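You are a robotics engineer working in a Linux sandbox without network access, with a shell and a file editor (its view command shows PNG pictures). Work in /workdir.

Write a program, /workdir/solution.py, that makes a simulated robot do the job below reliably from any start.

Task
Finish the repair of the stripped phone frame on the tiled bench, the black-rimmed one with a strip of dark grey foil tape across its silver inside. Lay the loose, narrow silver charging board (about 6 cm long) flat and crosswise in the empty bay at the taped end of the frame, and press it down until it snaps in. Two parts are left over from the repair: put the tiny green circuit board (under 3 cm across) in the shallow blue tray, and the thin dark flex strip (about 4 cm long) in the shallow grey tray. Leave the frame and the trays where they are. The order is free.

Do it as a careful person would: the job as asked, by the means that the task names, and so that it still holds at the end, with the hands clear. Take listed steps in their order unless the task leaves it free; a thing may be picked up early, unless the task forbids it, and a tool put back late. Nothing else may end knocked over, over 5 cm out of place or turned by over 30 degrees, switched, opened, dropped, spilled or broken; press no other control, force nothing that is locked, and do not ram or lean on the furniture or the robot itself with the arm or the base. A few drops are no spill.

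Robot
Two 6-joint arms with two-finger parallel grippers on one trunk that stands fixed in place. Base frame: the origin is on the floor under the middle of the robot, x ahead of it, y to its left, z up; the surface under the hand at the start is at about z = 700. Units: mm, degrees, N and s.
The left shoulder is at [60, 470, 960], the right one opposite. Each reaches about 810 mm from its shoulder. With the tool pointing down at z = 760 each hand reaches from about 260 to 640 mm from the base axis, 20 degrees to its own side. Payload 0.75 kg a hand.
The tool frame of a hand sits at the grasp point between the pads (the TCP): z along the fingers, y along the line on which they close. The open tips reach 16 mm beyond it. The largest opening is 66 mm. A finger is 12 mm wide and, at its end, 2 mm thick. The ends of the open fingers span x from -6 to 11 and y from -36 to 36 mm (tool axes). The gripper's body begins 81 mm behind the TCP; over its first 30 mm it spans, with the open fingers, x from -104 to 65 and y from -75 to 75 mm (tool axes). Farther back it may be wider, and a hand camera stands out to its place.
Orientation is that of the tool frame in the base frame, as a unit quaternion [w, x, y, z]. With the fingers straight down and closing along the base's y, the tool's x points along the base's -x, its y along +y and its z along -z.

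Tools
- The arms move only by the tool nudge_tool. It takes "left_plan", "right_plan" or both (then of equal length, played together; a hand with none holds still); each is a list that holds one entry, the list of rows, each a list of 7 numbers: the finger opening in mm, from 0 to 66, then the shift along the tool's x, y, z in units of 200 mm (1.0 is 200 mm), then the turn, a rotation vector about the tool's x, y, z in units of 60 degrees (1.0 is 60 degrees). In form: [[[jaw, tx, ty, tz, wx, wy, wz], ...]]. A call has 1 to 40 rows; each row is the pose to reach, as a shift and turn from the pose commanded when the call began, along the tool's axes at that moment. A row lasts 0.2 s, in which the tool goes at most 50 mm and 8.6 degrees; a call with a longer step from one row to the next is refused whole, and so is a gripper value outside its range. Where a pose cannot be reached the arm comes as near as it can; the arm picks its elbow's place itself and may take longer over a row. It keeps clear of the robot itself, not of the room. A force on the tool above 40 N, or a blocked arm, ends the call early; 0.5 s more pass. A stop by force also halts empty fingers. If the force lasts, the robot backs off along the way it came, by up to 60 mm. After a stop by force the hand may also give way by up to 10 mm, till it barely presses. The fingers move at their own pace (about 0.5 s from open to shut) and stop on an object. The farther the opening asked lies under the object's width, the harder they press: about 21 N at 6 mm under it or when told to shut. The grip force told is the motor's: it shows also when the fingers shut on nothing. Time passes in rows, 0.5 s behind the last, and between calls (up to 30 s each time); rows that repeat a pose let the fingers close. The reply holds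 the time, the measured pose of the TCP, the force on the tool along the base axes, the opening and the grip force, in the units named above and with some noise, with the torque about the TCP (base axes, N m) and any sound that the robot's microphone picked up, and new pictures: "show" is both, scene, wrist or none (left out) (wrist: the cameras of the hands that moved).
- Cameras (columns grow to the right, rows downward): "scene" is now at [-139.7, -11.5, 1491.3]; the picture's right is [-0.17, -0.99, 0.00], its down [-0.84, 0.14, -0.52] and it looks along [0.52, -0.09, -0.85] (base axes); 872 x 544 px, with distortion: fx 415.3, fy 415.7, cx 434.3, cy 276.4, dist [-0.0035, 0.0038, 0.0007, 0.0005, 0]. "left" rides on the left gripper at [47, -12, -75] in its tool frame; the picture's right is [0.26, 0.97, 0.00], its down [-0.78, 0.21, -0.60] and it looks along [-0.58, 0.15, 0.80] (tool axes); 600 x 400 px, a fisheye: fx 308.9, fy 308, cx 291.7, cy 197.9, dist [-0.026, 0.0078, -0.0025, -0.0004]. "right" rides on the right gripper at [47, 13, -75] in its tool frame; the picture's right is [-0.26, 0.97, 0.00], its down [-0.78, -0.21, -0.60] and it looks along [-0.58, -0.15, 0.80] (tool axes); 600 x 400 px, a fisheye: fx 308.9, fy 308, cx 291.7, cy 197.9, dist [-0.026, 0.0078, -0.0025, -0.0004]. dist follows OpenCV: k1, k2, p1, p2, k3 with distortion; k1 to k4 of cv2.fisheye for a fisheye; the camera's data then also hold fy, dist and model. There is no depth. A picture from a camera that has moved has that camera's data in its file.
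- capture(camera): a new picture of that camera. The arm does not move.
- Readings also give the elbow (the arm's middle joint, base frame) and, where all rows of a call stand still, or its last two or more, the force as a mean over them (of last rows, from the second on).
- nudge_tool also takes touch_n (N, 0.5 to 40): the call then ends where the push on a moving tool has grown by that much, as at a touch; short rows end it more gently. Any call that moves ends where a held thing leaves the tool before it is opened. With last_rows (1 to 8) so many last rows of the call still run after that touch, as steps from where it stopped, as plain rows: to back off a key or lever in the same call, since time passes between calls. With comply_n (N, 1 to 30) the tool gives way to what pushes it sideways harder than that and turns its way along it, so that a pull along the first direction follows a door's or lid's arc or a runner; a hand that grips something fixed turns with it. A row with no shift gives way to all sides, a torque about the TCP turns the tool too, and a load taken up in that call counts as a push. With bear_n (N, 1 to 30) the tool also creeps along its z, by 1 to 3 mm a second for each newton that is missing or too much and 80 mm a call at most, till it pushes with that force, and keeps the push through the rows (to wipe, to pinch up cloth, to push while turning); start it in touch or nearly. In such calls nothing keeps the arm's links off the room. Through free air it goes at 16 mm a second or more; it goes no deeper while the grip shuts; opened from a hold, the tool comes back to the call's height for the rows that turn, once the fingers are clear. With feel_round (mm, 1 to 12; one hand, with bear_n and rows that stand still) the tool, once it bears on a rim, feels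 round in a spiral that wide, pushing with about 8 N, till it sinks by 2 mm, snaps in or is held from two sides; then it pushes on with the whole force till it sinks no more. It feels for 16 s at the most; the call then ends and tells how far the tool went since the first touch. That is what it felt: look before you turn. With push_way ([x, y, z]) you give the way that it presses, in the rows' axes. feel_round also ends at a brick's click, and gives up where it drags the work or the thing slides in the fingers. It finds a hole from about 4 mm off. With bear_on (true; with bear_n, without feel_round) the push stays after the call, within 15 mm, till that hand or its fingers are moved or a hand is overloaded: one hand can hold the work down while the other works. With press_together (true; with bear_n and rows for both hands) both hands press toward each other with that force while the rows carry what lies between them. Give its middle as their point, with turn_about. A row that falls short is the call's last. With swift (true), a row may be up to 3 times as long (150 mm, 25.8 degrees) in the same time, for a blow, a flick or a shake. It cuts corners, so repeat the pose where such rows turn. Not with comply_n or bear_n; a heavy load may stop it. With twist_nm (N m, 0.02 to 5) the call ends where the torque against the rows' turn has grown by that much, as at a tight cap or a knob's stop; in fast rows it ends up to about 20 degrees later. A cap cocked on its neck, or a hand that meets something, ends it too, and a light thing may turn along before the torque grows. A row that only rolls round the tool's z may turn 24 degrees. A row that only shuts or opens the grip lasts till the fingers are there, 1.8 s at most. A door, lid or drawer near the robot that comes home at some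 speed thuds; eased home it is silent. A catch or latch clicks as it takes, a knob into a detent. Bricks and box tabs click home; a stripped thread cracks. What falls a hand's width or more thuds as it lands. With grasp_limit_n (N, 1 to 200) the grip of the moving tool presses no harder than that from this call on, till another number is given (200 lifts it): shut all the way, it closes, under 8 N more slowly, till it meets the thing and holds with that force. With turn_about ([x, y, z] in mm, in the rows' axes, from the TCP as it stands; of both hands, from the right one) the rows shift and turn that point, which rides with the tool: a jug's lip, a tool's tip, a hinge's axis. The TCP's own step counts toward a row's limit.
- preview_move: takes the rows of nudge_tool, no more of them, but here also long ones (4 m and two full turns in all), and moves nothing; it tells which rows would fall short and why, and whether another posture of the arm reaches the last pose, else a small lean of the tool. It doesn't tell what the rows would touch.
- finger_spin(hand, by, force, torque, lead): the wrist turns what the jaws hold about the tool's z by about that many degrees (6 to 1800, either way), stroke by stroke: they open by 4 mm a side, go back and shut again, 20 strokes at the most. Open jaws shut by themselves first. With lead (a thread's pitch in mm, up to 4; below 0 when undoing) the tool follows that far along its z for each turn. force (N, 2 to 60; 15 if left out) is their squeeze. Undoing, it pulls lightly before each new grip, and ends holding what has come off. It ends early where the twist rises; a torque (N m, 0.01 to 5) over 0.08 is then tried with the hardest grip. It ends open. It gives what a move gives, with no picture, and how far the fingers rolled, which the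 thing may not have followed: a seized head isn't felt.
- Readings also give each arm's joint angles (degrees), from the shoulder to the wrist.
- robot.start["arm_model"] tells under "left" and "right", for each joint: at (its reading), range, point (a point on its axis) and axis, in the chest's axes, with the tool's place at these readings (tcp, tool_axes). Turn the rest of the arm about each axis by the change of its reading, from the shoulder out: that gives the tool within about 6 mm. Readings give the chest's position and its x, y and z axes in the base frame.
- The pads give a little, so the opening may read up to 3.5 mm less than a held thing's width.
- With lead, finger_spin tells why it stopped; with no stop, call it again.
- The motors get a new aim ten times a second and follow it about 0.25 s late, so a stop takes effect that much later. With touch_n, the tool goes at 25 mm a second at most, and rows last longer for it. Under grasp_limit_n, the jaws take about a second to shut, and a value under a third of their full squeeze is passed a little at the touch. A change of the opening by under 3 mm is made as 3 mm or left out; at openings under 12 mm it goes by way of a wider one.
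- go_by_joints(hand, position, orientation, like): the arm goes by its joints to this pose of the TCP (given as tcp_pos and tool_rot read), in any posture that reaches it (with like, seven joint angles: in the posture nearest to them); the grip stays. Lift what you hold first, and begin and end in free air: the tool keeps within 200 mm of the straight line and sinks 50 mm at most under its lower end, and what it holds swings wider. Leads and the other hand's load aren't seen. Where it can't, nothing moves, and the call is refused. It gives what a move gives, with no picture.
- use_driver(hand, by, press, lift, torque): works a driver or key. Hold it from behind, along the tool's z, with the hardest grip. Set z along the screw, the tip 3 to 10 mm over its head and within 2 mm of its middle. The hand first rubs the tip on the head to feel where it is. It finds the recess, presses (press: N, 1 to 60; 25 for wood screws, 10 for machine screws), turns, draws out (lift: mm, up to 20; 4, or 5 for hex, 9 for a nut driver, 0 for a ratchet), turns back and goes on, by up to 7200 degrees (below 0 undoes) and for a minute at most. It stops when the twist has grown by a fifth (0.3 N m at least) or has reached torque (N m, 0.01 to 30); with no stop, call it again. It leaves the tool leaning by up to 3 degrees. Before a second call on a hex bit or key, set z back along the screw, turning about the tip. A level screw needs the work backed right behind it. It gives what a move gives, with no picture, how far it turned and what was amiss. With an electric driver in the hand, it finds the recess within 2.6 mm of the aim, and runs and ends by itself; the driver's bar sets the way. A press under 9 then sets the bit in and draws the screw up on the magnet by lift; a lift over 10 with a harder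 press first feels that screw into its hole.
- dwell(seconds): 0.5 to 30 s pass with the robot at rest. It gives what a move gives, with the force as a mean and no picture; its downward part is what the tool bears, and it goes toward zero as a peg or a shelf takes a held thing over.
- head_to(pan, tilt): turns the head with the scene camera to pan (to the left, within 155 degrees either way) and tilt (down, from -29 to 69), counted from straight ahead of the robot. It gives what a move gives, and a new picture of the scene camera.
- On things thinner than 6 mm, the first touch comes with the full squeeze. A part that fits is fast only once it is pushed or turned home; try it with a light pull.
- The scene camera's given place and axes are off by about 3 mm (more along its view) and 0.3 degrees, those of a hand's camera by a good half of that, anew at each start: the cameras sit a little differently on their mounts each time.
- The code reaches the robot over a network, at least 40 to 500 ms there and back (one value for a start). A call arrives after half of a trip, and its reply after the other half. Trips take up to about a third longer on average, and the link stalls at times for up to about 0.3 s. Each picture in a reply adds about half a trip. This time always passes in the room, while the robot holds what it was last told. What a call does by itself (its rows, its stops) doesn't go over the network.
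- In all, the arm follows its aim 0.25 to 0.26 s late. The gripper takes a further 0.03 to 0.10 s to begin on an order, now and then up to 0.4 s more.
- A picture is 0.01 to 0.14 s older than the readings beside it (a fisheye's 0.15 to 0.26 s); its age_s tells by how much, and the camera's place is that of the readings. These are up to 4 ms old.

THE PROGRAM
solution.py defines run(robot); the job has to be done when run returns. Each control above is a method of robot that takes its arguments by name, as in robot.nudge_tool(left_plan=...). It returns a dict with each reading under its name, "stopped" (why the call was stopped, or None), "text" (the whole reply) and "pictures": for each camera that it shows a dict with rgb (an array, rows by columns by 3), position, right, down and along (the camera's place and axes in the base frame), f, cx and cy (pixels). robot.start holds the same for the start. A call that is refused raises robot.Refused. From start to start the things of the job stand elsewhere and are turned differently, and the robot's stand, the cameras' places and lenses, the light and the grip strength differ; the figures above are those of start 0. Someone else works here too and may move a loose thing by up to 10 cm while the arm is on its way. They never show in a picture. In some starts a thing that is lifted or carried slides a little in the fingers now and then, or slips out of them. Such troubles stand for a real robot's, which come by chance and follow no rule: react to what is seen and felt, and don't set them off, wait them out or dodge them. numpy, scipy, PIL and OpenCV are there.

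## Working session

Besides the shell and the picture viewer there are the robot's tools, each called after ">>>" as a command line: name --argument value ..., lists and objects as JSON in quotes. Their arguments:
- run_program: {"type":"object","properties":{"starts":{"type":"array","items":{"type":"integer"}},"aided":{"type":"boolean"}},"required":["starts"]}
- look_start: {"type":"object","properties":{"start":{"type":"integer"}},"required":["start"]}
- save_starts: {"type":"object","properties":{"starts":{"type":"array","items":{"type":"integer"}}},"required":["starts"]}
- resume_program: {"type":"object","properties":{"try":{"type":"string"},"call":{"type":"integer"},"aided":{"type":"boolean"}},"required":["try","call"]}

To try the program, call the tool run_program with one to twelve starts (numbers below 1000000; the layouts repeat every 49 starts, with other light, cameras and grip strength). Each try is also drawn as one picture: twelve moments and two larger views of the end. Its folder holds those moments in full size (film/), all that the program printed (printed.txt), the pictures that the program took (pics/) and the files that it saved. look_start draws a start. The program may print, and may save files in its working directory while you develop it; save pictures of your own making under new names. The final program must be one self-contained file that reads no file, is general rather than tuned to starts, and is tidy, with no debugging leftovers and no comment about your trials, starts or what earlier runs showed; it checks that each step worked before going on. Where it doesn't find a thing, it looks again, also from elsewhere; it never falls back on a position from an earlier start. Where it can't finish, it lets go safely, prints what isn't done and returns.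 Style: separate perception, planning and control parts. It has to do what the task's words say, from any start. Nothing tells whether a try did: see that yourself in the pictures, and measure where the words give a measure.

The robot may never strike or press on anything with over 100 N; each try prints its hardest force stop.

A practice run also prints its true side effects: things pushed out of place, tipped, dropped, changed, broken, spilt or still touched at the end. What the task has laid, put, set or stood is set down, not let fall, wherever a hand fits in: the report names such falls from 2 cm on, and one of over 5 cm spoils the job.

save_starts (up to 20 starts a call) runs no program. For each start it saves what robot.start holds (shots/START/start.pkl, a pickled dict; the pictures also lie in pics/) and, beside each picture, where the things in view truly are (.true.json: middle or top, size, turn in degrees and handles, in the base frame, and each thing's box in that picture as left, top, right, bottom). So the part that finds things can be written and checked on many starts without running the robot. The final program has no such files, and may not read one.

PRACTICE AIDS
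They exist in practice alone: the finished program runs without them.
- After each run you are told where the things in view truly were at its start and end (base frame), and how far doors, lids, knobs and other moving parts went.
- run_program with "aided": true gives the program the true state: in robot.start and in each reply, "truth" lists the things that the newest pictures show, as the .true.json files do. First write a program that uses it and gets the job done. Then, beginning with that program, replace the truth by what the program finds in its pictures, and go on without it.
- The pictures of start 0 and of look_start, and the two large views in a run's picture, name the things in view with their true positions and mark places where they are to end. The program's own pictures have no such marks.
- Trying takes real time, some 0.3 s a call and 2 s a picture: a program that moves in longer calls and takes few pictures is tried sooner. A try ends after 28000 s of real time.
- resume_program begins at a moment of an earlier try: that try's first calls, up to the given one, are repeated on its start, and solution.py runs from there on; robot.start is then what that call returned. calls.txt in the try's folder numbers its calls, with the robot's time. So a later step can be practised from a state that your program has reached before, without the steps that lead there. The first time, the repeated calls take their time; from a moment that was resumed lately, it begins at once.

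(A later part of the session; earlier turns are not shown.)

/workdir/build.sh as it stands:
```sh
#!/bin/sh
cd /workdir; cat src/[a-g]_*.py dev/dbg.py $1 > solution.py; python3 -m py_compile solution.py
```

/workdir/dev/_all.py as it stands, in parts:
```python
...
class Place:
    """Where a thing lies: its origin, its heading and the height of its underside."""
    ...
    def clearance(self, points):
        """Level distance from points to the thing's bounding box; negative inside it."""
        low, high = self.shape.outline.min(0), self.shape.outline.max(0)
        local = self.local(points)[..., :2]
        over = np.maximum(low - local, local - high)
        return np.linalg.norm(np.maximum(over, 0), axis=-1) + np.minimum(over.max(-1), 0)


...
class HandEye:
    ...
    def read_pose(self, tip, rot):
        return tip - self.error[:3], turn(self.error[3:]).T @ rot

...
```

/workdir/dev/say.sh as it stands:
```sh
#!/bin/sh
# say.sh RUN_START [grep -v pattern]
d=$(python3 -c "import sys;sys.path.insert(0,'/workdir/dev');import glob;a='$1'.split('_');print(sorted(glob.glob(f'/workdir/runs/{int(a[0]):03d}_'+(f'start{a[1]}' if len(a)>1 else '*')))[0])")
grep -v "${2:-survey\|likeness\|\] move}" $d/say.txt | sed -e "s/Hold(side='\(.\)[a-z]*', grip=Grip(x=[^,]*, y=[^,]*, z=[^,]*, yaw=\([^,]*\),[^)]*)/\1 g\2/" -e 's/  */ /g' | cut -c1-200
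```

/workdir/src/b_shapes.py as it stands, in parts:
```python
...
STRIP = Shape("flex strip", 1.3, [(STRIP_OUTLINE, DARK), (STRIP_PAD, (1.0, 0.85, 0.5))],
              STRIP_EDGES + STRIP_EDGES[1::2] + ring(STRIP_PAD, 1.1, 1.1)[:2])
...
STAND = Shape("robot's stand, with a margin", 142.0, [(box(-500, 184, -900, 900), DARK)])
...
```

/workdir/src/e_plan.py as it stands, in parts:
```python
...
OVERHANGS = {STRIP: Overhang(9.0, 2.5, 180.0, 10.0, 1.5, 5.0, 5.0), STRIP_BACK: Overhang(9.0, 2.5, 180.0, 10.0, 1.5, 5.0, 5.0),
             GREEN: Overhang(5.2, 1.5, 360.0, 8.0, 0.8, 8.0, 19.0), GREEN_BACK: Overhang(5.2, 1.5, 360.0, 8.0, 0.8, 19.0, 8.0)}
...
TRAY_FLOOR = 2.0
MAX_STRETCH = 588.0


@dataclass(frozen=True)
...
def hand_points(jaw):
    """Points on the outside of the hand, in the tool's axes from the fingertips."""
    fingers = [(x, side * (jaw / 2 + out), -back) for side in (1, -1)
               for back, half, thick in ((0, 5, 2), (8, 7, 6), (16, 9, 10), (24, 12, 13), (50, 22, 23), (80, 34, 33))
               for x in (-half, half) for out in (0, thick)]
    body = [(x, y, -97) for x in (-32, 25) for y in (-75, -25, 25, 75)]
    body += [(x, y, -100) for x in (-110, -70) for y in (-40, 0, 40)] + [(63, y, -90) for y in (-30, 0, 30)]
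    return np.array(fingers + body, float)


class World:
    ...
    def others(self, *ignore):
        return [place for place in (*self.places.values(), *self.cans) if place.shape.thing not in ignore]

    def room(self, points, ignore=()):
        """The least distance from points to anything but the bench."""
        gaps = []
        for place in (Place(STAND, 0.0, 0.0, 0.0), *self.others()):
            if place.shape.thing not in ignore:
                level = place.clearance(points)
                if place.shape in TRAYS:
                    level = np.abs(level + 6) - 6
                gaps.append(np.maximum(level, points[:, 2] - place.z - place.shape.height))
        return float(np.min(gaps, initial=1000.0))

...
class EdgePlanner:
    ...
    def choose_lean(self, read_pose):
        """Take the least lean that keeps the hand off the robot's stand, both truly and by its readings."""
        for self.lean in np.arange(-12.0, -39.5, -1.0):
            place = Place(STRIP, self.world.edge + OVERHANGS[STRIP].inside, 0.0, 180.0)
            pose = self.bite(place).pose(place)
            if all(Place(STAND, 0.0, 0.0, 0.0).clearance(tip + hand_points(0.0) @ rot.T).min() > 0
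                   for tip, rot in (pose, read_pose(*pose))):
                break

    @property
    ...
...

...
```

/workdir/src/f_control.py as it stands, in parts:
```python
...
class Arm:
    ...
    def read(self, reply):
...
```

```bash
        return np.array([x, place.y, BENCH_Z + 16]), hand_rotation(0.0, self.lean)

    def fingertip(self, place, side, yaw, lean):
        """The hold in which shut fingertips, heading yaw, bear on a part a little inward of its middle."""
        return Hold(side, Grip(3.5 * heading(place.yaw)[0], 0.0, place.shape.height, -place.yaw, 0.0, 0.0), yaw, lean)

    def bite(self, place):
        """The hold on a part that juts over the edge."""
        grip, edge = GRIPS[place.shape][0], self.world.edge
        middle = place.point(0.0, grip.y)
        x = edge - BITE * np.tan(np.radians(FINGER_TAPER - self.lean)) - OVERHANGS[place.shape].margin
        y = middle[1] + (edge - 3.0 - middle[0]) * np.tan(np.radians(place.yaw + grip.yaw))
        return Hold(self.side, Grip(*place.local([x, y, BENCH_Z - BITE]), -place.yaw, grip.width, 0.0), 0.0, self.lean)

    def stations(self, place):
        """The places at which a part can wait to be slid over the edge, with their costs."""
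        chain, part, options = self.chains[self.side], place.shape.thing, []
        tray = self.world.places[self.tray]
        for y in place.y + np.arange(-300, 301, 10):
            station, brink = (Place(place.shape, x, y, 180.0) for x in (self.waiting_x, self.world.edge + 5))
            way = np.linspace(station.origin, tray.origin, 20)
            crossed = min([other.clearance(way).min() for other in self.world.others(part, self.tray)] + [30.0])
            cost = ((30 - crossed) / 30) ** 2 + distance(station, tray) / 300 + (max(0.0, abs(y) - 270) / 30) ** 2
            cost += sum(self.world.strain(chain, self.bite(brink), at, (part, STAND)) for at in (station, brink))
            if abs(y) < 330 and self.world.elbow_room(station) > 8:
                options.append((cost, replace(station, yaw=place.yaw)))
        return cheapest_first(options)

    def reachable(self, options):
        """The cheapest of the options (cost, hold, places) that keeps the joints off their limits, as (hold, last place)."""
        for _, hold, places in cheapest_first(options):
            if all(self.chains[hold.side].spare(*hold.pose(place)) > 8 for place in places):
                return hold, places[-1]
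        return None

    def effort(self, hold, places):
        strains = (self.world.strain(self.chains[hold.side], hold, place, (place.shape.thing,)) for place in places)
        return max(strains) + 3.0 * (hold.side != self.side)

    def turning(self, place, angle):
        """How to turn a part between loose fingers, by as much of angle as one stroke allows; None if not here."""
        if self.world.elbow_room(place) < 12:
            return None
        grip, overhang, options = GRIPS[place.shape][0], OVERHANGS[place.shape], []
        pivot = place.point(grip.x, grip.y)
        for stroke in {angle, np.clip(angle, -90.0, 90.0), np.clip(angle, -45.0, 45.0)}:
            sweep = stroke + (overhang.lag_left if angle > 0 else -overhang.lag_right)
            places = [Place(place.shape, *(pivot + yawed(part) @ (place.origin - pivot))[:2], place.yaw + part)
                      for part in np.linspace(0.0, sweep, 2 + int(abs(sweep) / 10))]
            for hold in (Hold(side, grip, flip, 0.0) for side, flip in product(self.chains, (0.0, 180.0))):
                options.append((self.effort(hold, places) + abs(angle - stroke) / 10, hold, places))
        return self.reachable(option for option in options if option[0] < 20)

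    def dragging(self, place, goals):
        """How to drag a part to the best of the goals (cost, place), or to a corner on the way there."""
        def ways(start, ends):
            return cheapest_first((cost + distance(start, end) / 150, end) for cost, end in ends if self.world.slides_free(start, end))

        ends = ways(place, goals)
        if not ends:
            corners = [replace(place, x=place.x + x, y=place.y + y) for x, y in product(range(-160, 161, 32), repeat=2)]
            onward = [(ways(corner, goals[:12]), corner) for corner in corners if self.world.elbow_room(corner) > 8]
            ends = ways(place, [(rest[0][0] if rest else 10 + corner.x / 50, corner) for rest, corner in onward])
        for _, end in ends[:6]:
            places = [Place(place.shape, *at[:2], place.yaw) for at in np.linspace(place.origin, end.origin, 5)]
            holds = [self.fingertip(place, *how) for how in product(self.chains, range(-180, 180, 30), (-12, -24, -33, 12, 24, 33))]
            step = self.reachable((self.effort(hold, places) + abs(hold.flip) / 60 + (hold.lean / 16) ** 2 + (hold.lean > 0), hold, places)
                                  for hold in holds)
            if step:
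                return step
        raise Trouble(f"the {place.shape.name} cannot be slid clear")

    def turning_spots(self, place, angle):
        """Some places near a part at which it can be turned, with their costs."""
        spots = [replace(place, x=x, y=y) for x, y in product(max(305.0, self.world.edge + 55) + np.array([0, 30, 60]), range(-320, 321, 30))]
        spots = cheapest_first((distance(place, spot) / 150 + max(0.0, 50 - self.world.elbow_room(spot)) / 20, spot)
                               for spot in spots if distance(place, spot) > 12 and self.world.elbow_room(spot) > 20)
        return [(cost, spot) for cost, spot in spots[:12] if self.turning(spot, angle)]

    def next_step(self, place, fussy):
        """The hold for the next shove and the place at which it ends, or None once the part is ready to be taken.

        While fussy, a part that can be turned where it lies is set squarer than it has to be.
        """
        overhang = OVERHANGS[place.shape]
        skew = wrap(180.0 - place.yaw, overhang.period)
        if abs(skew) > overhang.skew * (0.5 if fussy and not self.is_near(place) else 1.0):
            step = self.turning(place, skew)
            if step or abs(skew) > overhang.skew:
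                return step or self.dragging(place, self.turning_spots(place, skew))
        stations = self.stations(place)
        if not stations:
            raise Trouble("there is no room at the bench's edge")
        if not (self.is_near(place) and any(abs(station.y - place.y) < 1 for cost, station in stations if cost < stations[0][0] + 3)):
            return self.dragging(place, stations)
        excess = place.x - self.world.edge - overhang.inside
        if abs(excess) < overhang.slack:
            return None
        return self.fingertip(place, self.side, 0.0, self.lean), replace(place, x=place.x - excess + 8.0 * (excess > 15))


def plan_side(chains, tray):
    """The arm that is nearer to a tray."""
    return min(chains, key=lambda side: np.linalg.norm(chains[side].shoulder - tray.origin))


E
python3 - <<'E'
def sub(path, old, new, count=1):
    s=open(path).read(); assert old in s,(path,old); open(path,'w').write(s.replace(old,new,count))
p='/workdir/src/f_control.py'
sub(p,'''        self.gap = reply[self.side + "_finger_gap"]
''','''        self.gap, self.squeeze = reply[self.side + "_finger_gap"], reply[self.side + "_finger_force"]
''')
sub(p,'''    def press(self, force):''','''    def slide(self, tip, rot, force):
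        """Move over the surface under the fingertips while bearing on it, and creep on till friction lets them arrive."""
        goal, ahead = np.r_[tip[:2], self.tip[2] - 1.5], tip[:2] - self.tip[:2]
        way = self.route(goal, rot, 3.0)
        aims = [aim + self.pushing(joints, force) - self.resting(joints) for aim, joints in zip(self.leads(way), way)]
        self.play([self.pushing(self.joints, force)] * 2 + aims + [aims[-1]] * 2)
        for _ in range(10):
            miss = tip[:2] - self.tip[:2]
            trace("creep", miss, self.tip[2])
            if np.linalg.norm(ahead) < 1.5 or miss @ ahead < 0.5 * np.linalg.norm(ahead):
                break
            step = np.r_[miss * min(0.85, 6.0 / np.linalg.norm(miss)), np.zeros(4)]
            self.play([self.aim + np.linalg.solve(self.chain.forward(self.joints)[2], step)] * 3)
        self.play([self.pushing(self.joints, force / 2)] * 2)

    def press(self, force):''')
sub(p,'''    def grip(self, jaw, **options):
        self.jaw = jaw
        self.play([self.aim] * 6, **options)
''','''    def grip(self, jaw):
        self.jaw = jaw
        self.play([self.aim] * 4)

    def rise(self, height, pace=4.0):
        self.move(self.tip + height * UP, self.rot, pace)
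''')
E
cat > src/g_job.py <<'E'
# ------------------------------------------------------------------ the job

SIDES = {"left": 1, "right": -1}
WIDE = 66.0
ATTEMPTS = 6   # at each of the three parts
SHOVES = 14    # to get a thin part over the bench's edge


class Job:
    """The steps of the repair, each checked by what the cameras and the fingers tell."""

    def __init__(self, robot):
        self.robot, self.world = robot, World()
        self.arms = {side: Arm(robot, side) for side in SIDES}
        self.chains = {side: arm.chain for side, arm in self.arms.items()}
        self.failed = {part: [] for part in GRIPS}
        self.carried = None   # the hold on the part in hand, and a safe place to lay it down
        for arm in self.arms.values():
            arm.engage()

    # ---- getting about

    def travel(self, arm, tip, rot):
        """Go to a pose over whatever lies between, and no higher than need be with a part in hand."""
        points, pace, ignore = hand_points(max(arm.jaw, arm.gap)), 20.0, ()
        height = 14 if np.linalg.norm(tip - arm.tip) < 80 else 70
        if self.carried and self.carried[0].side == arm.side:
            hold, source = self.carried
            at, facing = hold.pose(source)
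            load = (source.shape.corners() @ yawed(source.yaw).T + source.origin - at) @ facing
            points, height, pace, ignore = np.vstack([points, load]), min(height, 22), 10.0, (source.shape.thing,)
        for corner, facing in plan_travel(self.world, arm.chain, arm.joints, tip, rot, height, points, ignore):
            if not arm.is_at(corner, facing, 4.0, 4.0):
                arm.move(corner, facing, pace if np.linalg.norm(corner - arm.tip) > 40 else 7.0)

    def hover(self, arm, tip, rot):
        """Go to a pose, open the fingers as wide as there is room for, and take a picture."""
        rooms = {jaw: self.world.room(tip + hand_points(jaw) @ rot.T) for jaw in (WIDE, 45.0, 30.0, 15.0)}
        jaw = next(jaw for jaw, room in rooms.items() if room >= min(6.0, rooms[15.0]))
        arm.jaw = min(arm.jaw, jaw)
        self.travel(arm, tip, rot)
        arm.jaw = jaw
        return arm.look()

    def park(self, arm):
        """Take a hand out of the other one's way and out of the head camera's view."""
        spot = np.array([380.0, SIDES[arm.side] * 260.0, BENCH_Z + 340])
        if np.linalg.norm(arm.tip - spot) > 30:
            if arm.tip[2] < BENCH_Z + 160:
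                arm.move(np.r_[arm.tip[:2], BENCH_Z + 170], arm.rot, 20.0)
            arm.move(spot, hand_rotation(0), 30.0)

    def take_turn(self, side):
        for other in self.arms.values():
            if other.side != side:
                self.park(other)
        return self.arms[side]

    # ---- finding things

    def overview(self, pan=0.0):
        """Look over the bench with the head camera; give each thing's likely places."""
        for arm in self.arms.values():
            self.park(arm)
        picture = Picture(self.robot.head_to(pan=pan, tilt=54.0)["pictures"]["scene"])
        self.world.cans = find_cans(picture) or self.world.cans
        likely = survey(picture)
        for shape, places in likely.items():
            if places and (shape in LARGE or shape not in self.world.places):
                self.world.note(places[0])
        return likely

    def see(self, arm, shape, radius, picture=None, ground=BENCH):
        """Find a thing again in the hand's picture, within radius of where it was."""
        place = arm.eye.locate(picture or arm.look(), self.world.places[shape], radius, self.world.is_free, ground)
        if place is None:
            raise Lost(shape)
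        self.world.note(place)
        trace("saw", place, terr(arm, place))
        return place

    def hints(self, shape):
        """Where to look for a lost thing: where it was, where the head camera suggests, then everywhere."""
        if shape in self.world.places:
            yield self.world.places[shape]
        for pan in (0.0, 20.0):
            yield from self.overview(pan)[shape][:2]
        for y, x in product((-320, -160, 0, 160, 320), (300, 480)):
            yield Place(shape, x, y, 0.0)

    def find(self, shape):
        """Search for a thing until a hand's camera shows it."""
        for hint in self.hints(shape):
            arm = self.take_turn("left" if hint.y > 0 else "right")
            picture = self.hover(arm, *plan_view(self.world, arm.chain, hint.origin))
            grounds = [(BENCH_Z + TRAY_FLOOR, tray.paint[-1][1]) for tray in TRAYS
                       if shape not in LARGE and tray in self.world.places and self.world.places[tray].clearance(hint.origin) < 60]
            for z, ground in [(BENCH_Z, BENCH), *grounds]:
                place = arm.eye.locate(picture, replace(hint, z=z), 130, self.world.is_free, ground)
                if place is not None:
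                    self.world.note(place)
                    trace("found", place, terr(arm, place))
                    return
        raise Trouble(f"the {shape.name} is nowhere to be seen")

    def find_edge(self, side):
        """Look for the bench's front edge with a hand's camera, unless it is known."""
        for y in (180.0, 260.0, 100.0):
            if self.world.edge is None:
                arm = self.take_turn(side)
                picture = self.hover(arm, np.array([285.0, SIDES[side] * y, BENCH_Z + 90]), hand_rotation(0.0, -35.0))
                nearest = min([self.world.places[shape].x - 40 for shape in LARGE if shape in self.world.places] + [400.0])
                self.world.edge = arm.eye.bench_edge(picture, 170.0, nearest)
        if self.world.edge is None:
            raise Trouble("the bench's front edge is nowhere to be seen")

    # ---- taking and setting down

    def approach(self, part, goals, ignore):
        """Bring the best hand over a part; give its hold, the goal, and whether that is only a stop on the way."""
        for _ in range(4):
            planned = self.world.places[part]
            cost, hold, goal = plan_transfer(self.world, self.chains, planned, goals, ignore, self.failed[part])
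            relay = hold is None
            if relay:
                self.find_edge(plan_side(self.chains, planned))
                stops = relay_goals(self.world, self.chains, part, goals, ignore)
                cost, hold, goal = plan_transfer(self.world, self.chains, planned, stops, (), self.failed[part])
            if hold is None:
                raise Trouble(f"neither hand can take the {part.name} to its place")
            trace("PLAN", cost, relay, hold, goal)
            arm = self.take_turn(hold.side)
            tip, rot = hold.pose(planned)
            place = self.see(arm, part, 130, self.hover(arm, tip + 40 * UP, rot))
            if distance(place, planned) < 25 and abs(wrap(place.yaw - planned.yaw)) < 15:
                return hold, goal, relay
        raise Trouble(f"the {part.name} does not stay in its place")

    def close_in(self, part, hold):
        """From above a part, bring the open fingers down around it by sight."""
        arm = self.arms[hold.side]
        arm.jaw = hold.jaw
        tip, rot = hold.pose(self.world.places[part])
        arm.move(tip + 6 * UP, rot, 4.0)
        for _ in range(4):
            tip, rot = hold.pose(self.see(arm, part, 6))
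            if arm.is_at(tip + 5 * UP, rot, 0.9, 1.8):
                break
            arm.settle(tip + 5 * UP, rot, 0.6, 1.2)
        arm.touch_down(tip - 1.5 * UP, rot)
        trace("down", arm.tip - tip, turn_vector(arm.rot @ rot.T), arm.force)

    def holding(self):
        hold = self.carried[0]
        arm = self.arms[hold.side]
        return arm.squeeze > 2.5 and max(arm.jaw + 0.3, hold.grip.width - 3.5) < arm.gap < hold.grip.width + 3

    def check_grip(self):
        arm = self.arms[self.carried[0].side]
        trace("grip", arm.gap, arm.squeeze, tinfo(arm, self.carried[1].shape))
        if not self.holding():
            raise Trouble(f"the fingers do not hold the {self.carried[1].shape.name}")

    def pick(self, part, goals, ignore=()):
        """Pinch a part where it lies, with a hold that suits one of the goals; by way of a stop on the bench if need be."""
        for _ in range(3):
            hold, goal, relay = self.approach(part, goals, ignore)
            arm, (tip, rot) = self.arms[hold.side], hold.pose(self.world.places[part])
            self.see(arm, part, 12, self.hover(arm, tip + 16 * UP, rot))
            self.close_in(part, hold)
            self.failed[part].append(hold)
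            self.carried = (hold, self.world.places[part])
            arm.grip(max(0.0, hold.grip.width - (6.0 if part is BOARD else 3.0)))
            self.check_grip()
            arm.rise(12.0, 3.0)
            self.check_grip()
            self.failed[part].pop()
            if not relay:
                return goal
            self.set_down(goal)
        raise Trouble(f"neither hand can take the {part.name} to its place")

    def set_down(self, goal):
        """Lay the part in hand down at goal and let go."""
        hold = self.carried[0]
        arm, (tip, rot) = self.arms[hold.side], hold.pose(goal)
        self.travel(arm, tip + 14 * UP, rot)
        self.check_grip()
        arm.touch_down(tip - 4 * UP, rot, 3.0)
        trace("set down", arm.tip - tip, arm.force, tinfo(arm, goal.shape))
        self.world.note(goal)
        self.let_go()

    def let_go(self, rise=30.0):
        hold, self.carried = self.carried[0], None
        arm = self.arms[hold.side]
        arm.play([arm.resting(arm.joints)] * 2)
        arm.grip(hold.jaw)
        arm.rise(rise, 5.0)

    # ---- the left-over parts

    def inspect_near_edge(self, planner, part, expected):
        """See the edge and a part near it in one picture. Where it is expected, the part may be too much in the shade."""
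        arm = self.take_turn(planner.side)
        planner.choose_lean(arm.eye.read_pose)
        picture = self.hover(arm, *planner.view(self.world.places[part]))
        for first in (True, False):
            edge = arm.eye.bench_edge(picture, self.world.edge - 22, self.world.edge + 22)
            if edge is None:
                self.world.edge = None
                raise Trouble("the bench's front edge is not where it was")
            self.world.edge = edge
            if first:
                try:
                    self.see(arm, part, 12, picture.inside(edge))
                except Lost:
                    trace("UNSEEN", tinfo(arm, part))
                    if not expected:
                        raise
        trace("EDGE", self.world.edge, "lean", planner.lean, "inside", self.world.places[part].x - self.world.edge, tinfo(arm, part))

    def shove(self, part, hold, goal, look):
        """Turn a part between loose fingers or drag it under shut ones, till it lies at goal."""
        arm, planned = self.take_turn(hold.side), self.world.places[part]
        trace("SHOVE", hold, goal)
        if look:
            tip, rot = hold.pose(planned)
            place = self.see(arm, part, 20, self.hover(arm, tip + 14 * UP, rot))
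            if place.shape not in OVERHANGS or distance(place, planned) > 8:
                return
            goal = replace(goal, yaw=goal.yaw + wrap(place.yaw - planned.yaw, 180.0))
            self.world.note(replace(place, yaw=planned.yaw + wrap(place.yaw - planned.yaw, 180.0)))
        tip, rot = hold.pose(self.world.places[part])
        arm.jaw = hold.jaw if hold.grip.width else 0.0
        arm.move(tip + 6 * UP, rot, 4.0)
        arm.settle(tip + 5 * UP, rot, 0.7, 2.0)
        arm.touch_down(tip - 2 * UP, rot)
        start = arm.tip
        trace("down", arm.tip - tip, turn_vector(arm.rot @ rot.T), arm.force)
        if hold.grip.width:
            arm.grip(hold.grip.width + 2.0)
            arm.slide(*hold.pose(goal), 2.0)
            arm.grip(hold.jaw)
        else:
            end, rot = hold.pose(goal)
            arm.slide(end + start - tip, rot, 4.0)
            goal = Place(goal.shape, *(self.world.places[part].origin + arm.tip - start)[:2], goal.yaw)
            trace("touch z", arm.tip[2] - end[2])
            arm.eye.correct(2, np.clip(end[2] - arm.tip[2], -3.0, 3.0), 0.3)
        self.world.note(goal)
        arm.rise(14.0)
        trace("shoved", goal, terr(arm, goal))

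    def work_to_edge(self, planner, part):
        """Shove a thin part, looking after each shove, till it juts squarely over the bench's edge."""
        arm, place = self.take_turn(planner.side), self.world.places[part]
        planner.choose_lean(arm.eye.read_pose)
        self.see(arm, part, 130, self.hover(arm, np.r_[max(place.x, 265.0), place.y, BENCH_Z + 45], hand_rotation(0.0, -12.0)))
        outward = False
        for count in range(SHOVES):
            if planner.is_near(self.world.places[part]):
                self.inspect_near_edge(planner, part, outward)
            elif count:
                self.see(arm, part, 25, self.hover(arm, arm.tip, arm.rot))
            place = self.world.places[part]
            if place.shape not in OVERHANGS:
                raise Trouble(f"the {part.name} stands on its edge")
            step = planner.next_step(place, count < 5)
            if step is None:
                return
            hold, goal = step
            arm, outward = self.arms[hold.side], goal.x < planner.waiting_x - 10
            self.shove(part, hold, goal, not outward and not (planner.is_near(place) and place.x < self.world.edge + 30))
        raise Trouble(f"the {part.name} does not come to lie right at the bench's edge")

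    def take_at_edge(self, planner, part):
        """Pinch the end of a part that juts over the edge, and bring it back over the bench."""
        place = self.world.places[part]
        hold = planner.bite(place)
        arm, (tip, rot) = self.arms[hold.side], hold.pose(place)
        arm.jaw = hold.jaw
        arm.move(tip + 8 * UP, rot, 4.0)
        arm.settle(tip + 7 * UP, rot, 0.6, 1.5)
        arm.move(tip + 0.3 * UP, rot, 1.5)
        arm.settle(tip, rot, 0.9, 0.5)
        trace("BITE", arm.miss(tip, rot), arm.force, tinfo(arm, part))
        if not arm.is_at(tip, rot, 2.5, 1.2):
            raise Trouble("the fingers do not get down beside the bench's edge")
        carry = replace(hold, grip=replace(hold.grip, z=0.0), lean=max(hold.lean, -15.0))
        self.carried = (carry, replace(place, x=max(planner.waiting_x, 265.0)))
        arm.grip(hold.grip.width - 3.0)
        self.check_grip()
        arm.rise(BITE + 4.0, 2.0)
        arm.move(hold.pose(self.carried[1])[0] + (BITE + 7.0) * UP, rot, 8.0)
        self.check_grip()

    def in_tray(self, part, tray):
        return self.world.places[tray].clearance(self.world.places[part].origin) < -12

    def sort(self, part, tray):
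        """Put a left-over part in its tray."""
        if self.in_tray(part, tray):
            return
        place, goals = self.world.places[part], tray_goals(part, self.world.places[tray])
        if place.shape in OVERHANGS and place.z == BENCH_Z:
            planner = EdgePlanner(self.world, self.chains, plan_side(self.chains, self.world.places[tray]), tray)
            self.find_edge(planner.side)
            self.work_to_edge(planner, part)
            self.take_at_edge(planner, part)
            goal = plan_goal(self.world, self.chains[planner.side], *self.carried, goals, (part,))[1]
            if goal is None:
                raise Trouble(f"the {tray.name} is out of reach")
        else:
            goal = self.pick(part, goals)
        arm = self.arms[self.carried[0].side]
        self.set_down(goal)
        self.see(arm, part, 40, self.hover(arm, arm.tip, arm.rot), tray.paint[-1][1])
        if not self.in_tray(part, tray):
            raise Trouble(f"the {part.name} is not in the {tray.name}")

E
python3 - <<'E'
s=open('/workdir/src_v1/g_job.py').read()
s=s[s.index('    # ---- the charging board'):]
s=s.replace('''        hold, _ = self.pick(BOARD, [(0.0, bay_place(self.world.places[FRAME]))], (FRAME,))
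        arm, source = self.arms[hold.side], self.carried[1]
''','''        self.pick(BOARD, [(0.0, bay_place(self.world.places[FRAME]))], (FRAME,))
        hold, source = self.carried
        arm = self.arms[hold.side]
''')
s=s.replace('''            self.let_go()

    def carry_out''','''            self.let_go()
        for arm in self.arms.values():
            if arm.tip[2] < BENCH_Z + 12:
                arm.rise(20.0)

    def carry_out''')
open('/workdir/src/g_job.py','a').write(s)
E
cat >> dev/dbg.py <<'E'
TNAME={STRIP:'black flex strip',GREEN:'small circuit board',BOARD:'charging board',FRAME:'stripped phone frame',BLUE_TRAY:'blue board tray',GREY_TRAY:'grey scrap tray'}
YO={STRIP:-22,GREEN:-6,BOARD:90}
def tinfo(A,shape):
    t=truth(A.reply,TNAME[shape.thing])
    return '' if not t else f"T({t['centre'][0]},{t['centre'][1]},{t['centre'][2]},y{wrap(t['yaw']+YO.get(shape.thing,0)):.0f},t{t['tilt']})"
def terr(A,p):
    t=truth(A.reply,TNAME[p.shape.thing])
    if not t: return ''
    return f"err({p.x-t['centre'][0]:.1f},{p.y-t['centre'][1]:.1f},{wrap(p.yaw-t['yaw']-YO.get(p.shape.thing,0)):.0f})"+('' if p.shape is p.shape.thing else ' VARIANT')
E
cat > dev/e16.py <<'E'
def run(robot):
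    robot=Spy(robot)
    try:
        job=Job(robot); job.overview()
        globals()['ATTEMPTS']=3
        for part,tray in ((STRIP,GREY_TRAY),(GREEN,BLUE_TRAY)):
            print(part.name, job.carry_out(lambda: job.sort(part,tray),part,tray))
        job.recover()
        for arm in job.arms.values(): job.park(arm)
    finally: dump()
E
cat > dev/t6.py <<'E'
# offline dry run of the edge planner
from S import *
import time
for s in [int(a) for a in sys.argv[1:]] or range(20):
    st,T=shot(s); W=World(); ch={k:Chain(k,st) for k in ('left','right')}
    for n,sh in TN.items():
        t=T.get(n); W.places[sh]=Place(sh,*t['centre'][:2],t['yaw']+YOFF.get(n,0))
    b=W.places[BOARD]; W.cans=[Place(CAN,b.x+196,b.y+324,0)]; W.edge=round(b.x-130); del W.places[BOARD]
    for part,tray in ((STRIP,GREY_TRAY),(GREEN,BLUE_TRAY)):
        t0=time.time(); P=EdgePlanner(W,ch,plan_side(ch,W.places[tray]),tray); P.choose_lean(lambda t,r:(t,r)); o=[]
        for k in range(10):
            pl=W.places[part]; step=P.next_step(pl,True)
            if step is None: break
            h,g=step
            if h.grip.width:
                d=g.yaw-pl.yaw; ov=OVERHANGS[part]; g=replace(g,yaw=g.yaw-(ov.lag_left if d>0 else -ov.lag_right)); o.append(f'{h.side[0]}T{d:.0f}')
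            else: o.append(f'{h.side[0]}D({g.x-W.edge:.0f},{g.y:.0f};{h.flip},{h.lean:.0f})')
            W.note(g)
        h=P.bite(pl); c=replace(h,grip=replace(h.grip,z=0.0),lean=max(h.lean,-15))
        cost,g=plan_goal(W,ch[P.side],c,pl,tray_goals(part,W.places[tray]),(part,))
        print(s,W.edge,part.name[:4],' '.join(o),f'goal {cost:.1f} yaw{g and wrap(g.yaw-pl.yaw):.0f} spare{ch[P.side].spare(*h.pose(pl)):.0f} {time.time()-t0:.0f}s'); W.note(g)
E
cd dev; python3 t6.py
```

```text
0 340 flex rT-73 rD(36,-221;0,-12) rD(17,-221;0.0,-12) rD(9,-221;0.0,-12) goal 2.5 yaw-90 spare31 1s
0 340 gree lD(55,160;0,-12) lT-69 lD(36,154;0,-12) lD(13,154;0.0,-12) lD(5,154;0.0,-12) goal 1.5 yaw0 spare26 1s
1 240 flex rT-38 rD(36,-271;0,-12) rD(17,-271;0.0,-12) rD(9,-271;0.0,-12) goal 0.8 yaw0 spare41 1s
1 240 gree lT100 lD(36,119;0,-12) lD(13,119;0.0,-12) lD(5,119;0.0,-12) goal 1.7 yaw60 spare30 1s
2 240 flex rT62 rD(36,-254;0,-12) rD(17,-254;0.0,-12) rD(9,-254;0.0,-12) goal 0.8 yaw0 spare40 1s
2 240 gree lT97 lD(13,111;0.0,-12) lD(5,111;0.0,-12) goal 1.9 yaw30 spare29 0s
3 240 flex rT81 rD(17,-149;0.0,-12) rD(9,-149;0.0,-12) goal 0.8 yaw0 spare33 0s
3 240 gree lT-41 lD(36,270;0,-12) lD(13,270;0.0,-12) lD(5,270;0.0,-12) goal 1.2 yaw0 spare40 1s
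4 290 flex rT-59 rD(36,-150;0,-12) rD(17,-150;0.0,-12) rD(9,-150;0.0,-12) goal 1.9 yaw-60 spare29 1s
4 290 gree lD(115,310;0,-12) lT94 lD(36,265;0,-12) lD(13,265;0.0,-12) lD(5,265;0.0,-12) goal 1.9 yaw90 spare37 2s
5 240 flex rT64 rD(36,-265;0,-12) rD(17,-265;0.0,-12) rD(9,-265;0.0,-12) goal 0.9 yaw0 spare40 1s
5 240 gree lT95 lD(36,109;0,-12) lD(13,109;0.0,-12) lD(5,109;0.0,-12) goal 2.0 yaw120 spare29 1s
6 240 flex rT38 rD(36,-222;0,-12) rD(17,-222;0.0,-12) rD(9,-222;0.0,-12) goal 0.8 yaw0 spare38 1s
6 240 gree lT144 lD(36,150;0,-12) lD(13,150;0.0,-12) lD(5,150;0.0,-12) goal 1.7 yaw60 spare33 1s
7 240 flex rT59 rD(17,-167;0.0,-12) rD(9,-167;0.0,-12) goal 0.8 yaw0 spare34 0s
7 240 gree lT-145 lD(36,253;0,-12) lD(13,253;0.0,-12) lD(5,253;0.0,-12) goal 1.0 yaw0 spare40 0s
8 240 flex rT92 rD(36,-138;0,-12) rD(17,-138;0.0,-12) rD(9,-138;0.0,-12) goal 1.3 yaw0 spare32 0s
8 240 gree lT165 lD(36,200;0,-12) lD(13,200;0.0,-12) lD(5,200;0.0,-12) goal 1.2 yaw0 spare37 1s
9 240 flex rD(36,-272;0,-12) rD(17,-272;0.0,-12) rD(9,-272;0.0,-12) goal 0.7 yaw-5 spare41 0s
9 240 gree lT-112 lD(36,129;0,-12) lD(13,129;0.0,-12) lD(5,129;0.0,-12) goal 1.9 yaw90 spare31 0s
10 240 flex rT45 rD(36,-147;0,-12) rD(17,-147;0.0,-12) rD(9,-147;0.0,-12) goal 1.8 yaw-30 spare32 0s
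10 240 gree lT-96 lD(36,224;0,-12) lD(13,224;0.0,-12) lD(5,224;0.0,-12) goal 1.1 yaw0 spare38 1s
11 290 flex rT-40 rD(36,-203;0,-12) rD(17,-203;0.0,-12) rD(9,-203;0.0,-12) goal 1.5 yaw0 spare34 1s
11 290 gree lD(85,190;0,-12) lT-194 lD(36,195;0,-12) lD(13,195;0.0,-12) lD(5,195;0.0,-12) goal 1.5 yaw0 spare33 2s
12 290 flex rD(55,-290;0,-12) rT-78 rD(36,-270;0,-12) rD(17,-270;0.0,-12) rD(9,-270;0.0,-12) goal 0.9 yaw0 spare37 1s
12 290 gree lT133 lD(36,164;0,-12) lD(13,164;0.0,-12) lD(5,164;0.0,-12) goal 4.1 yaw120 spare31 0s
13 240 flex rT24 rD(17,-182;0.0,-12) rD(9,-182;0.0,-12) goal 0.8 yaw0 spare35 0s
13 240 gree lD(65,190;0,-12) lT156 lD(36,191;0,-12) lD(13,191;0.0,-12) lD(5,191;0.0,-12) goal 0.9 yaw0 spare36 1s
14 190 flex rT11 rD(50,-150;0,-12) rD(17,-150;0.0,-39) rD(9,-150;0.0,-39) goal 0.8 yaw0 spare23 0s
14 190 gree lT-64 lT-120 lD(50,233;0,-12) lD(13,233;0.0,-39) lD(5,233;0.0,-39) goal 1.6 yaw30 spare29 1s
15 240 flex rT63 rD(36,-268;-60,-12) rD(17,-268;0.0,-12) rD(9,-268;0.0,-12) goal 0.7 yaw0 spare40 1s
15 240 gree lT144 lD(36,184;0,-12) lD(13,184;0.0,-12) lD(5,184;0.0,-12) goal 1.3 yaw0 spare35 1s
16 290 flex rT62 rD(17,-174;0.0,-12) rD(9,-174;0.0,-12) goal 1.3 yaw0 spare31 0s
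16 290 gree lT37 lD(36,169;0,-12) lD(13,169;0.0,-12) lD(5,169;0.0,-12) goal 1.8 yaw60 spare31 0s
17 240 flex rD(65,-260;0,-12) rT-44 rD(36,-270;0,-12) rD(17,-270;0.0,-12) rD(9,-270;0.0,-12) goal 0.7 yaw0 spare41 1s
17 240 gree lT163 lD(36,67;0,-12) lD(13,67;0.0,-12) lD(5,67;0.0,-12) goal 2.6 yaw120 spare25 0s
18 240 flex rT18 rD(36,-241;0,-12) rD(17,-241;0.0,-12) rD(9,-241;0.0,-12) goal 0.8 yaw0 spare39 1s
18 240 gree lT142 lD(36,200;0,-12) lD(13,200;0.0,-12) lD(5,200;0.0,-12) goal 1.2 yaw0 spare37 1s
19 190 flex rT-19 rD(50,-266;0,-12) rD(17,-266;0.0,-39) rD(9,-266;0.0,-39) goal 0.8 yaw0 spare30 1s
19 190 gree lD(115,40;0,-12) lT-112 lD(50,42;0,-12) lD(13,42;0.0,-39) lD(5,42;0.0,-39) goal 1.0 yaw0 spare13 2s
```

```bash
cd /workdir; python3 - <<'E'
def sub(path, old, new, count=1):
    s=open(path).read(); assert old in s,(path,old); open(path,'w').write(s.replace(old,new,count))
sub('src/e_plan.py','''        for self.lean in np.arange(-12.0, -39.5, -1.0):
            place = Place(STRIP, self.world.edge + OVERHANGS[STRIP].inside, 0.0, 180.0)
            pose = self.bite(place).pose(place)
            if all(Place(STAND, 0.0, 0.0, 0.0).clearance(tip + hand_points(0.0) @ rot.T).min() > 0
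                   for tip, rot in (pose, read_pose(*pose))):
                break
''','''        place, body = Place(STRIP, self.world.edge, 0.0, 180.0), hand_points(0.0)[-3:]
        for self.lean in np.arange(-12.0, -39.5, -1.0):
            pose = self.bite(place).pose(place)
            if all(STAND_PLACE.clearance(tip + body @ rot.T).min() > 0 for tip, rot in (pose, read_pose(*pose))):
                break
''')
sub('src/e_plan.py','for place in (Place(STAND, 0.0, 0.0, 0.0), *self.others()):','for place in (STAND_PLACE, *self.others()):')
sub('src/e_plan.py','MAX_STRETCH = 588.0\n','MAX_STRETCH = 588.0\nSTAND_PLACE = Place(STAND, 0.0, 0.0, 0.0)\n')
sub('src/e_plan.py','''"""Points on the outside of the hand, in the tool's axes from the fingertips."""''','''"""Points on the outside of the hand, in the tool's axes from the fingertips; the last three are its camera's."""''')
E
./build.sh dev/e16.py
```

```text
(no output)
```

>>> run_program --starts '[1,6]' --aided true

```text
start 1: the program ran to its end; ended at 325 s after 129 calls; force stops 0; side effects: none; picture: runs/027_start1/film.png
truly, at the start (base frame, mm): stripped phone frame middle [474.0, -17.0, 703.0], turned -27.0 degrees; small circuit board middle [306.0, 115.0, 701.0], turned 94.0 degrees; board tray top [500.0, 170.0, 702.0], turned -90.0 degrees; black flex strip middle [314.0, -261.0, 701.0], turned -125.0 degrees; scrap tray top [479.0, -368.0, 702.0], turned -150.0 degrees; charging board middle [370.0, 80.0, 702.0], turned -90.0 degrees; grey scrap tray middle [479.0, -368.0, 712.0], turned -150.0 degrees; foil tape tail middle [449.0, 18.0, 702.0], turned to 0.2 degrees (shut 0.0, open 100.0); foil tape tail middle [442.0, 4.0, 702.0], turned to -0.2 degrees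 (shut 0.0, open 100.0); blue board tray middle [500.0, 170.0, 712.0], turned -90.0 degrees; foil tape strip middle [433.0, -14.0, 702.0], turned -27.0 degrees; gold phone back cover middle [809.0, -268.0, 961.0], turned -147.0 degrees; dark phone frame middle [821.0, -292.0, 955.0], turned -152.0 degrees; narrow charger lead tip middle [593.0, -493.0, 703.0], turned 179.0 degrees; empty red can middle [566.0, 404.0, 768.0], turned -132.0 degrees; wide charger lead tip middle [659.0, -468.0, 703.0], turned 135.0 degrees
truly, at the end (base frame, mm): stripped phone frame middle [474.0, -17.0, 703.0], turned -27.0 degrees; small circuit board middle [505.0, 181.0, 703.0], turned -115.0 degrees; board tray top [497.0, 171.0, 702.0], turned -90.0 degrees; black flex strip middle [478.0, -361.0, 703.0], turned -156.0 degrees; scrap tray top [481.0, -372.0, 702.0], turned -150.0 degrees; empty red can middle [566.0, 404.0, 768.0], turned -132.0 degrees; blue board tray middle [497.0, 171.0, 712.0], turned -90.0 degrees; grey scrap tray middle [481.0, -372.0, 712.0], turned -150.0 degrees; charging board middle [370.0, 80.0, 702.0], turned -90.0 degrees; foil tape tail middle [449.0, 18.0, 702.0], turned to 0.2 degrees (shut 0.0, open 100.0); foil tape strip middle [433.0, -14.0, 702.0], turned -27.0 degrees; gold phone back cover middle [809.0, -268.0, 961.0], turned -147.0 degrees; foil tape tail middle [442.0, 4.0, 702.0], turned to -0.2 degrees (shut 0.0, open 100.0); white backlight panel middle [667.0, 276.0, 713.0], turned -128.0 degrees
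truly, parts that move: foil tape tail turns from 0 (shut) to 100 (open) degrees: 0.2 at the start, 0.2 to 0.2 on the way, 0.2 at the end; foil tape tail turns from 0 (shut) to 100 (open) degrees: -0.2 at the start, -0.2 to -0.2 on the way, -0.2 at the end; near board catch slides from 0 (shut) to 1 (open) mm: -0 at the start, -0 to -0 on the way, -0 at the end
flex strip None
green board None

start 6: the program ran to its end; ended at 388 s after 159 calls; force stops 0; side effects: none; picture: runs/027_start6/film.png
truly, at the start (base frame, mm): stripped phone frame middle [425.0, -32.0, 703.0], turned 29.0 degrees; small circuit board middle [306.0, 148.0, 701.0], turned 50.0 degrees; board tray top [500.0, 170.0, 702.0], turned -90.0 degrees; black flex strip middle [385.0, -192.0, 701.0], turned 169.0 degrees; scrap tray top [471.0, -375.0, 702.0], turned -4.0 degrees; grey scrap tray middle [471.0, -375.0, 712.0], turned -4.0 degrees; charging board middle [370.0, 80.0, 702.0], turned -90.0 degrees; foil tape strip middle [400.0, -65.0, 702.0], turned 29.0 degrees; foil tape tail middle [390.0, -47.0, 702.0], turned to -0.2 degrees (shut 0.0, open 100.0); far board catch middle [355.0, -35.0, 703.0], slid to -0.0 (shut 0.0, open 1.0); narrow charger lead tip middle [593.0, -493.0, 703.0], turned 179.0 degrees; foil tape tail middle [382.0, -33.0, 702.0], turned to 0.2 degrees (shut 0.0, open 100.0); blue board tray middle [500.0, 170.0, 712.0], turned -90.0 degrees; wide charger lead tip middle [659.0, -468.0, 703.0], turned 135.0 degrees; gold phone back cover middle [809.0, -268.0, 961.0], turned -147.0 degrees; white charging lead middle [674.0, -532.0, 711.0]
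truly, at the end (base frame, mm): stripped phone frame middle [425.0, -32.0, 703.0], turned 29.0 degrees; small circuit board middle [505.0, 180.0, 703.0], turned -113.0 degrees; board tray top [500.0, 170.0, 702.0], turned -90.0 degrees; black flex strip middle [474.0, -363.0, 703.0], turned -156.0 degrees; scrap tray top [471.0, -375.0, 702.0], turned -4.0 degrees; empty red can middle [566.0, 404.0, 768.0], turned -132.0 degrees; blue board tray middle [500.0, 170.0, 712.0], turned -90.0 degrees; grey scrap tray middle [471.0, -375.0, 712.0], turned -4.0 degrees; charging board middle [370.0, 80.0, 702.0], turned -90.0 degrees; foil tape strip middle [400.0, -65.0, 702.0], turned 29.0 degrees; foil tape tail middle [390.0, -47.0, 702.0], turned to -0.2 degrees (shut 0.0, open 100.0); foil tape tail middle [382.0, -33.0, 702.0], turned to 0.2 degrees (shut 0.0, open 100.0); gold phone back cover middle [809.0, -268.0, 961.0], turned -147.0 degrees; white backlight panel middle [667.0, 276.0, 713.0], turned -128.0 degrees
truly, parts that move: foil tape tail turns from 0 (shut) to 100 (open) degrees: -0.2 at the start, -0.2 to -0.2 on the way, -0.2 at the end; far board catch slides from 0 (shut) to 1 (open) mm: -0 at the start, -0 to -0 on the way, -0 at the end; foil tape tail turns from 0 (shut) to 100 (open) degrees: 0.2 at the start, 0.2 to 0.2 on the way, 0.2 at the end; near board catch slides from 0 (shut) to 1 (open) mm: -0 at the start, -0 to -0 on the way, -0 at the end
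flex strip None
green board None
```

```bash
cd /workdir; dev/say.sh 27_1 'survey\|likeness\|locate\|settled' | cut -c1-150 | head -120
```

```text
[4] move left [ 380. 260. 1040.] miss [ 0.6 -1.89 3.68]
[5] move right [ 380. -260. 1040.] miss [-0.27 0.69 0.59]
[7] move right [ 285. -180. 790.] miss [ 1.61 0.9 -0.02]
[8] edge 0.93 244.69 0.9 247.57 -0.0
[9] move right [ 312. -256. 770.] miss [ 0.24 0.85 -0.35]
[10] move right [ 312. -256. 745.] miss [-0.36 -0.2 0.65]
[11] saw flex strip(315.0,-263.4,212.8) err(1.0,-2.4,-0)
[11] SHOVE r g-0.5, flip=180.0, lean=0.0) flex strip(315.0,-263.4,175.0)
[12] move right [ 314.95 -263.38 714. ] miss [ 0.28 0.58 -0.3 ]
[13] saw flex strip(313.4,-260.3,213.0) err(-0.6,0.7,0)
[14] move right [ 313.39 -260.32 706. ] miss [-0.89 -0.89 -0.05]
[17] down [-0.38 -0.03 0.34] [ 0.02 -0.04 0.03] [-6.48 -4.51 11.08]
[19] creep [-2.02 -2.32] 700.07
[20] creep [-0.39 -0.1 ] 700.08
[23] move right [ 314.58 -263.36 714.39] miss [0.27 0.11 0.59]
[23] shoved flex strip(315.0,-263.4,175.2) err(-9.0,1.6,-6)
[24] saw flex strip(322.8,-263.6,180.6) err(-1.2,1.4,-0)
[24] SHOVE r gnp.float64(-180.57834590553168), flip=0, lean=-12) flex strip(283.6,-263.6,180.6)
[25] move right [ 321.51 -263.58 716.32] miss [-0.02 -0.27 0.17]
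[26] saw flex strip(323.4,-266.2,180.5) err(-0.6,-1.2,-0)
[27] move right [ 322.15 -266.19 708.32] miss [-1.11 0.41 -0.43]
[30] down [-0.51 -0.28 -0.83] [-0.22 0.15 -0.17] [-3.87 -2.73 6.39]
[31] creep [-2.43 -0.68] 701.46
[32] creep [-1.26 -0.71] 701.35
[33] creep [ 0.64 -0.12] 701.35
[34] touch z -0.87
[35] move right [ 281.03 -263.83 716. ] miss [-0.07 0.02 -0.51]
[35] shoved flex strip(282.8,-263.6,180.5) err(-1.2,-0.6,-0)
[36] move right [ 269.57 -263.6 716. ] miss [-0.41 -0.73 0.04]
[37] edge 0.92 239.79 0.56 239.79 -1.0
[37] saw flex strip(283.2,-263.4,180.1) err(-0.8,-0.4,-1)
[37] edge 0.92 239.79 0.66 239.79 -0.4
[37] EDGE 239.79 lean -12.0 inside 43.44 T(284.0,-263.0,701.0,y-179,t0)
[37] SHOVE r gnp.float64(-180.07021017925547), flip=0.0, lean=np.float64(-12.0)) flex strip(256.8,-263.4,180.1)
[38] move right [ 281.94 -263.43 708.32] miss [-0.14 -0.45 0.21]
[39] down [ 0.03 -0.15 -0.38] [-0.06 0.1 -0.03] [-0.9 -1.33 5.42]
[40] creep [-3.46 -0.83] 701.89
[41] creep [-0.26 -0.23] 701.69
[42] touch z -0.63
[43] move right [ 255.7 -263.45 716.17] miss [ 0.27 -0.54 -1.09]
[43] shoved flex strip(257.0,-263.3,180.1) err(-1.0,-1.3,-1)
[44] edge 0.9 237.22 0.88 239.79 -0.2
[44] saw flex strip(257.2,-263.1,180.1) err(-0.8,-1.1,-1)
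[44] edge 0.89 237.65 0.87 240.22 -0.0
[44] EDGE 240.22 lean -12.0 inside 16.98 T(258.0,-262.0,701.0,y-179,t0)
[44] SHOVE r gnp.float64(-180.10106723965788), flip=0.0, lean=np.float64(-12.0)) flex strip(249.2,-263.1,180.1)
[45] move right [ 255.91 -263.1 708.32] miss [-0.17 -0.41 -0.05]
[46] down [-0.14 -0.46 -0.37] [ 0.14 0.01 -0.02] [-3.18 -3.33 8.91]
[47] creep [-2.97 -1.3 ] 701.92
[48] creep [-0.47 -0.33] 702.12
[49] touch z -0.2
[50] move right [ 248.16 -263.33 716.28] miss [ 0.2 -0.65 -1.4 ]
[50] shoved flex strip(249.6,-262.9,180.1) err(-1.4,0.1,-1)
[51] move right [ 252.22 -262.88 716. ] miss [-0.45 0.05 0.02]
[52] edge 0.89 239.79 0.45 239.79 -0.2
[52] saw flex strip(249.8,-263.2,180.0) err(-1.2,-0.2,-1)
[52] edge 0.89 239.79 0.44 239.79 -0.0
[52] EDGE 239.79 lean -12.0 inside 10.01 T(251.0,-263.0,701.0,y-179,t0)
[53] move right [ 231.69 -263.09 706.02] miss [-0.46 -0.76 0.67]
[55] move right [ 231.69 -263.09 698.32] miss [-0.09 -0.09 0.18]
[55] BITE [ 0.09 0.09 -0.48 0.07 -0.25 0.04] [-2.3 -0.1 0.1] T(251.0,-263.0,701.0,y-179,t0)
[56] grip 5.1 7.0 T(252.0,-263.0,701.0,y-179,t1)
[57] move right [ 232.07 -262.74 705.38] miss [-0.63 -0.43 -0.49]
[58] move right [ 257.68 -263.09 708.02] miss [-0.77 -1.78 -0.62]
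[58] grip 5.1 7.2 T(276.0,-265.0,710.0,y-179,t0)
[59] move right [ 256.7 -264.94 735. ] miss [ 0.33 0.06 -1.58]
[60] move right [ 456.89 -359.89 735. ] miss [0.78 0.3 0.28]
[61] move right [ 456.89 -359.89 717.02] miss [ 0.08 -0.32 1.26]
[61] grip 5.1 6.6 T(476.0,-360.0,720.0,y-178,t1)
[62] set down [1.34 0.55 0.43] [-3.87 -0.7 8.85] T(477.0,-359.0,705.0,y-178,t1)
[65] move right [ 458.33 -358.58 733.85] miss [-0.23 0.39 -1.49]
[66] saw flex strip(476.6,-362.4,180.7) err(-1.4,-1.4,-1)
[67] move right [ 458.2 -358.17 870. ] miss [ 1.03 1.58 -0.24]
[68] move right [ 380. -260. 1040.] miss [ 0.42 -0.03 1.61]
[69] move left [304. 122. 770.] miss [-0.86 0.88 -0.55]
[70] move left [304. 122. 745.] miss [ 0.34 -0.92 0.15]
[71] saw green board(304.7,118.8,88.3) err(-1.3,3.8,0)
[71] SHOVE l g0.0, flip=180.0, lean=0.0) green board(311.4,123.2,188.0)
[72] move left [306.18 123.82 714. ] miss [0.1 0.79 0.33]
[73] saw green board(305.2,118.6,88.3) err(-0.8,3.6,0)
[74] move left [306.63 123.67 706. ] miss [ 0.58 -1.78 2.13]
[78] down [ 0.47 -0.19 0.05] [0.1 0.1 0.23] [-0.67 2.41 6.38]
[80] creep [-0.35 1.03] 699.98
[83] move left [306.21 122.56 714.09] miss [ 0.03 0.1 -1.51]
[83] shoved green board(311.4,123.2,187.9) err(1.4,2.2,9)
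[84] saw green board(308.9,121.8,179.0) err(-1.1,0.8,-0)
[84] SHOVE l gnp.float64(-178.97105481233493), flip=0, lean=-12) green board(275.8,121.8,179.0)
[85] move left [307.6 121.69 716.22] miss [-0.02 0.24 0.49]
[86] saw green board(308.7,122.4,178.6) err(-1.3,1.4,-0)
[87] move left [307.36 122.37 708.22] miss [-0.61 -0.03 0.42]
[88] down [ 0.09 -0.56 -0.38] [0.03 0.04 0.01] [-1.35 2.27 4.6 ]
[89] creep [-3.65 -0.34] 701.7
[90] creep [-0.45 -0.38] 701.8
[91] touch z -0.32
[92] move left [274.95 121.52 716.02] miss [-0.7 0.73 -1.4 ]
[92] shoved green board(276.1,122.1,178.6) err(-0.9,1.1,-0)
[93] move left [261.79 122.14 716. ] miss [ 0.07 0.28 -1.54]
[94] edge 0.85 236.79 0.81 240.65 0.6
[94] saw green board(276.7,121.5,179.1) err(-0.3,0.5,0)
[94] edge 0.86 236.78 0.84 240.65 -0.0
[94] EDGE 240.65 lean -12.0 inside 36.1 T(277.0,121.0,701.0,y179,t0)
[94] SHOVE l gnp.float64(-179.08218586984236), flip=0.0, lean=np.float64(-12.0)) green board(253.8,121.5,179.1)
[95] move left [275.45 121.49 708.22] miss [-1.59 -0.16 0.15]
[98] down [-0.46 -0.28 0.34] [-0.03 0.01 0.01] [-1.34 2.06 4.44]
[99] creep [-2.83 0.07] 702.24
[100] creep [-1.63 -0.12] 702.04
[101] creep [0.5 0.18] 702.26
[102] touch z 0.04
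[103] move left [251.39 121.04 716.23] miss [ 0.03 0.21 -1.71]
[103] shoved green board(253.1,121.4,179.1) err(-0.9,1.4,0)
[104] edge 0.89 235.08 0.89 240.65 0.4
[104] saw green board(253.1,121.3,179.2) err(-0.9,1.3,0)
[104] edge 0.89 235.07 0.89 240.65 0.4
[104] EDGE 240.65 lean -12.0 inside 12.41 T(254.0,120.0,701.0,y179,t0)
[104] SHOVE l gnp.float64(-179.23562977267218), flip=0.0, lean=np.float64(-12.0)) green board(245.8,121.3,179.2)
[105] move left [251.76 121.29 708.22] miss [0.23 0.32 0.39]
[106] down [ 0.13 -0.54 0.19] [-0.1 -0.06 -0.22] [-6.74 8.31 6.39]
[107] creep [-3.27 0.31] 702.38
[108] creep [-1.13 0.64] 702.35
[109] creep [-0.03 0.34] 702.25
```

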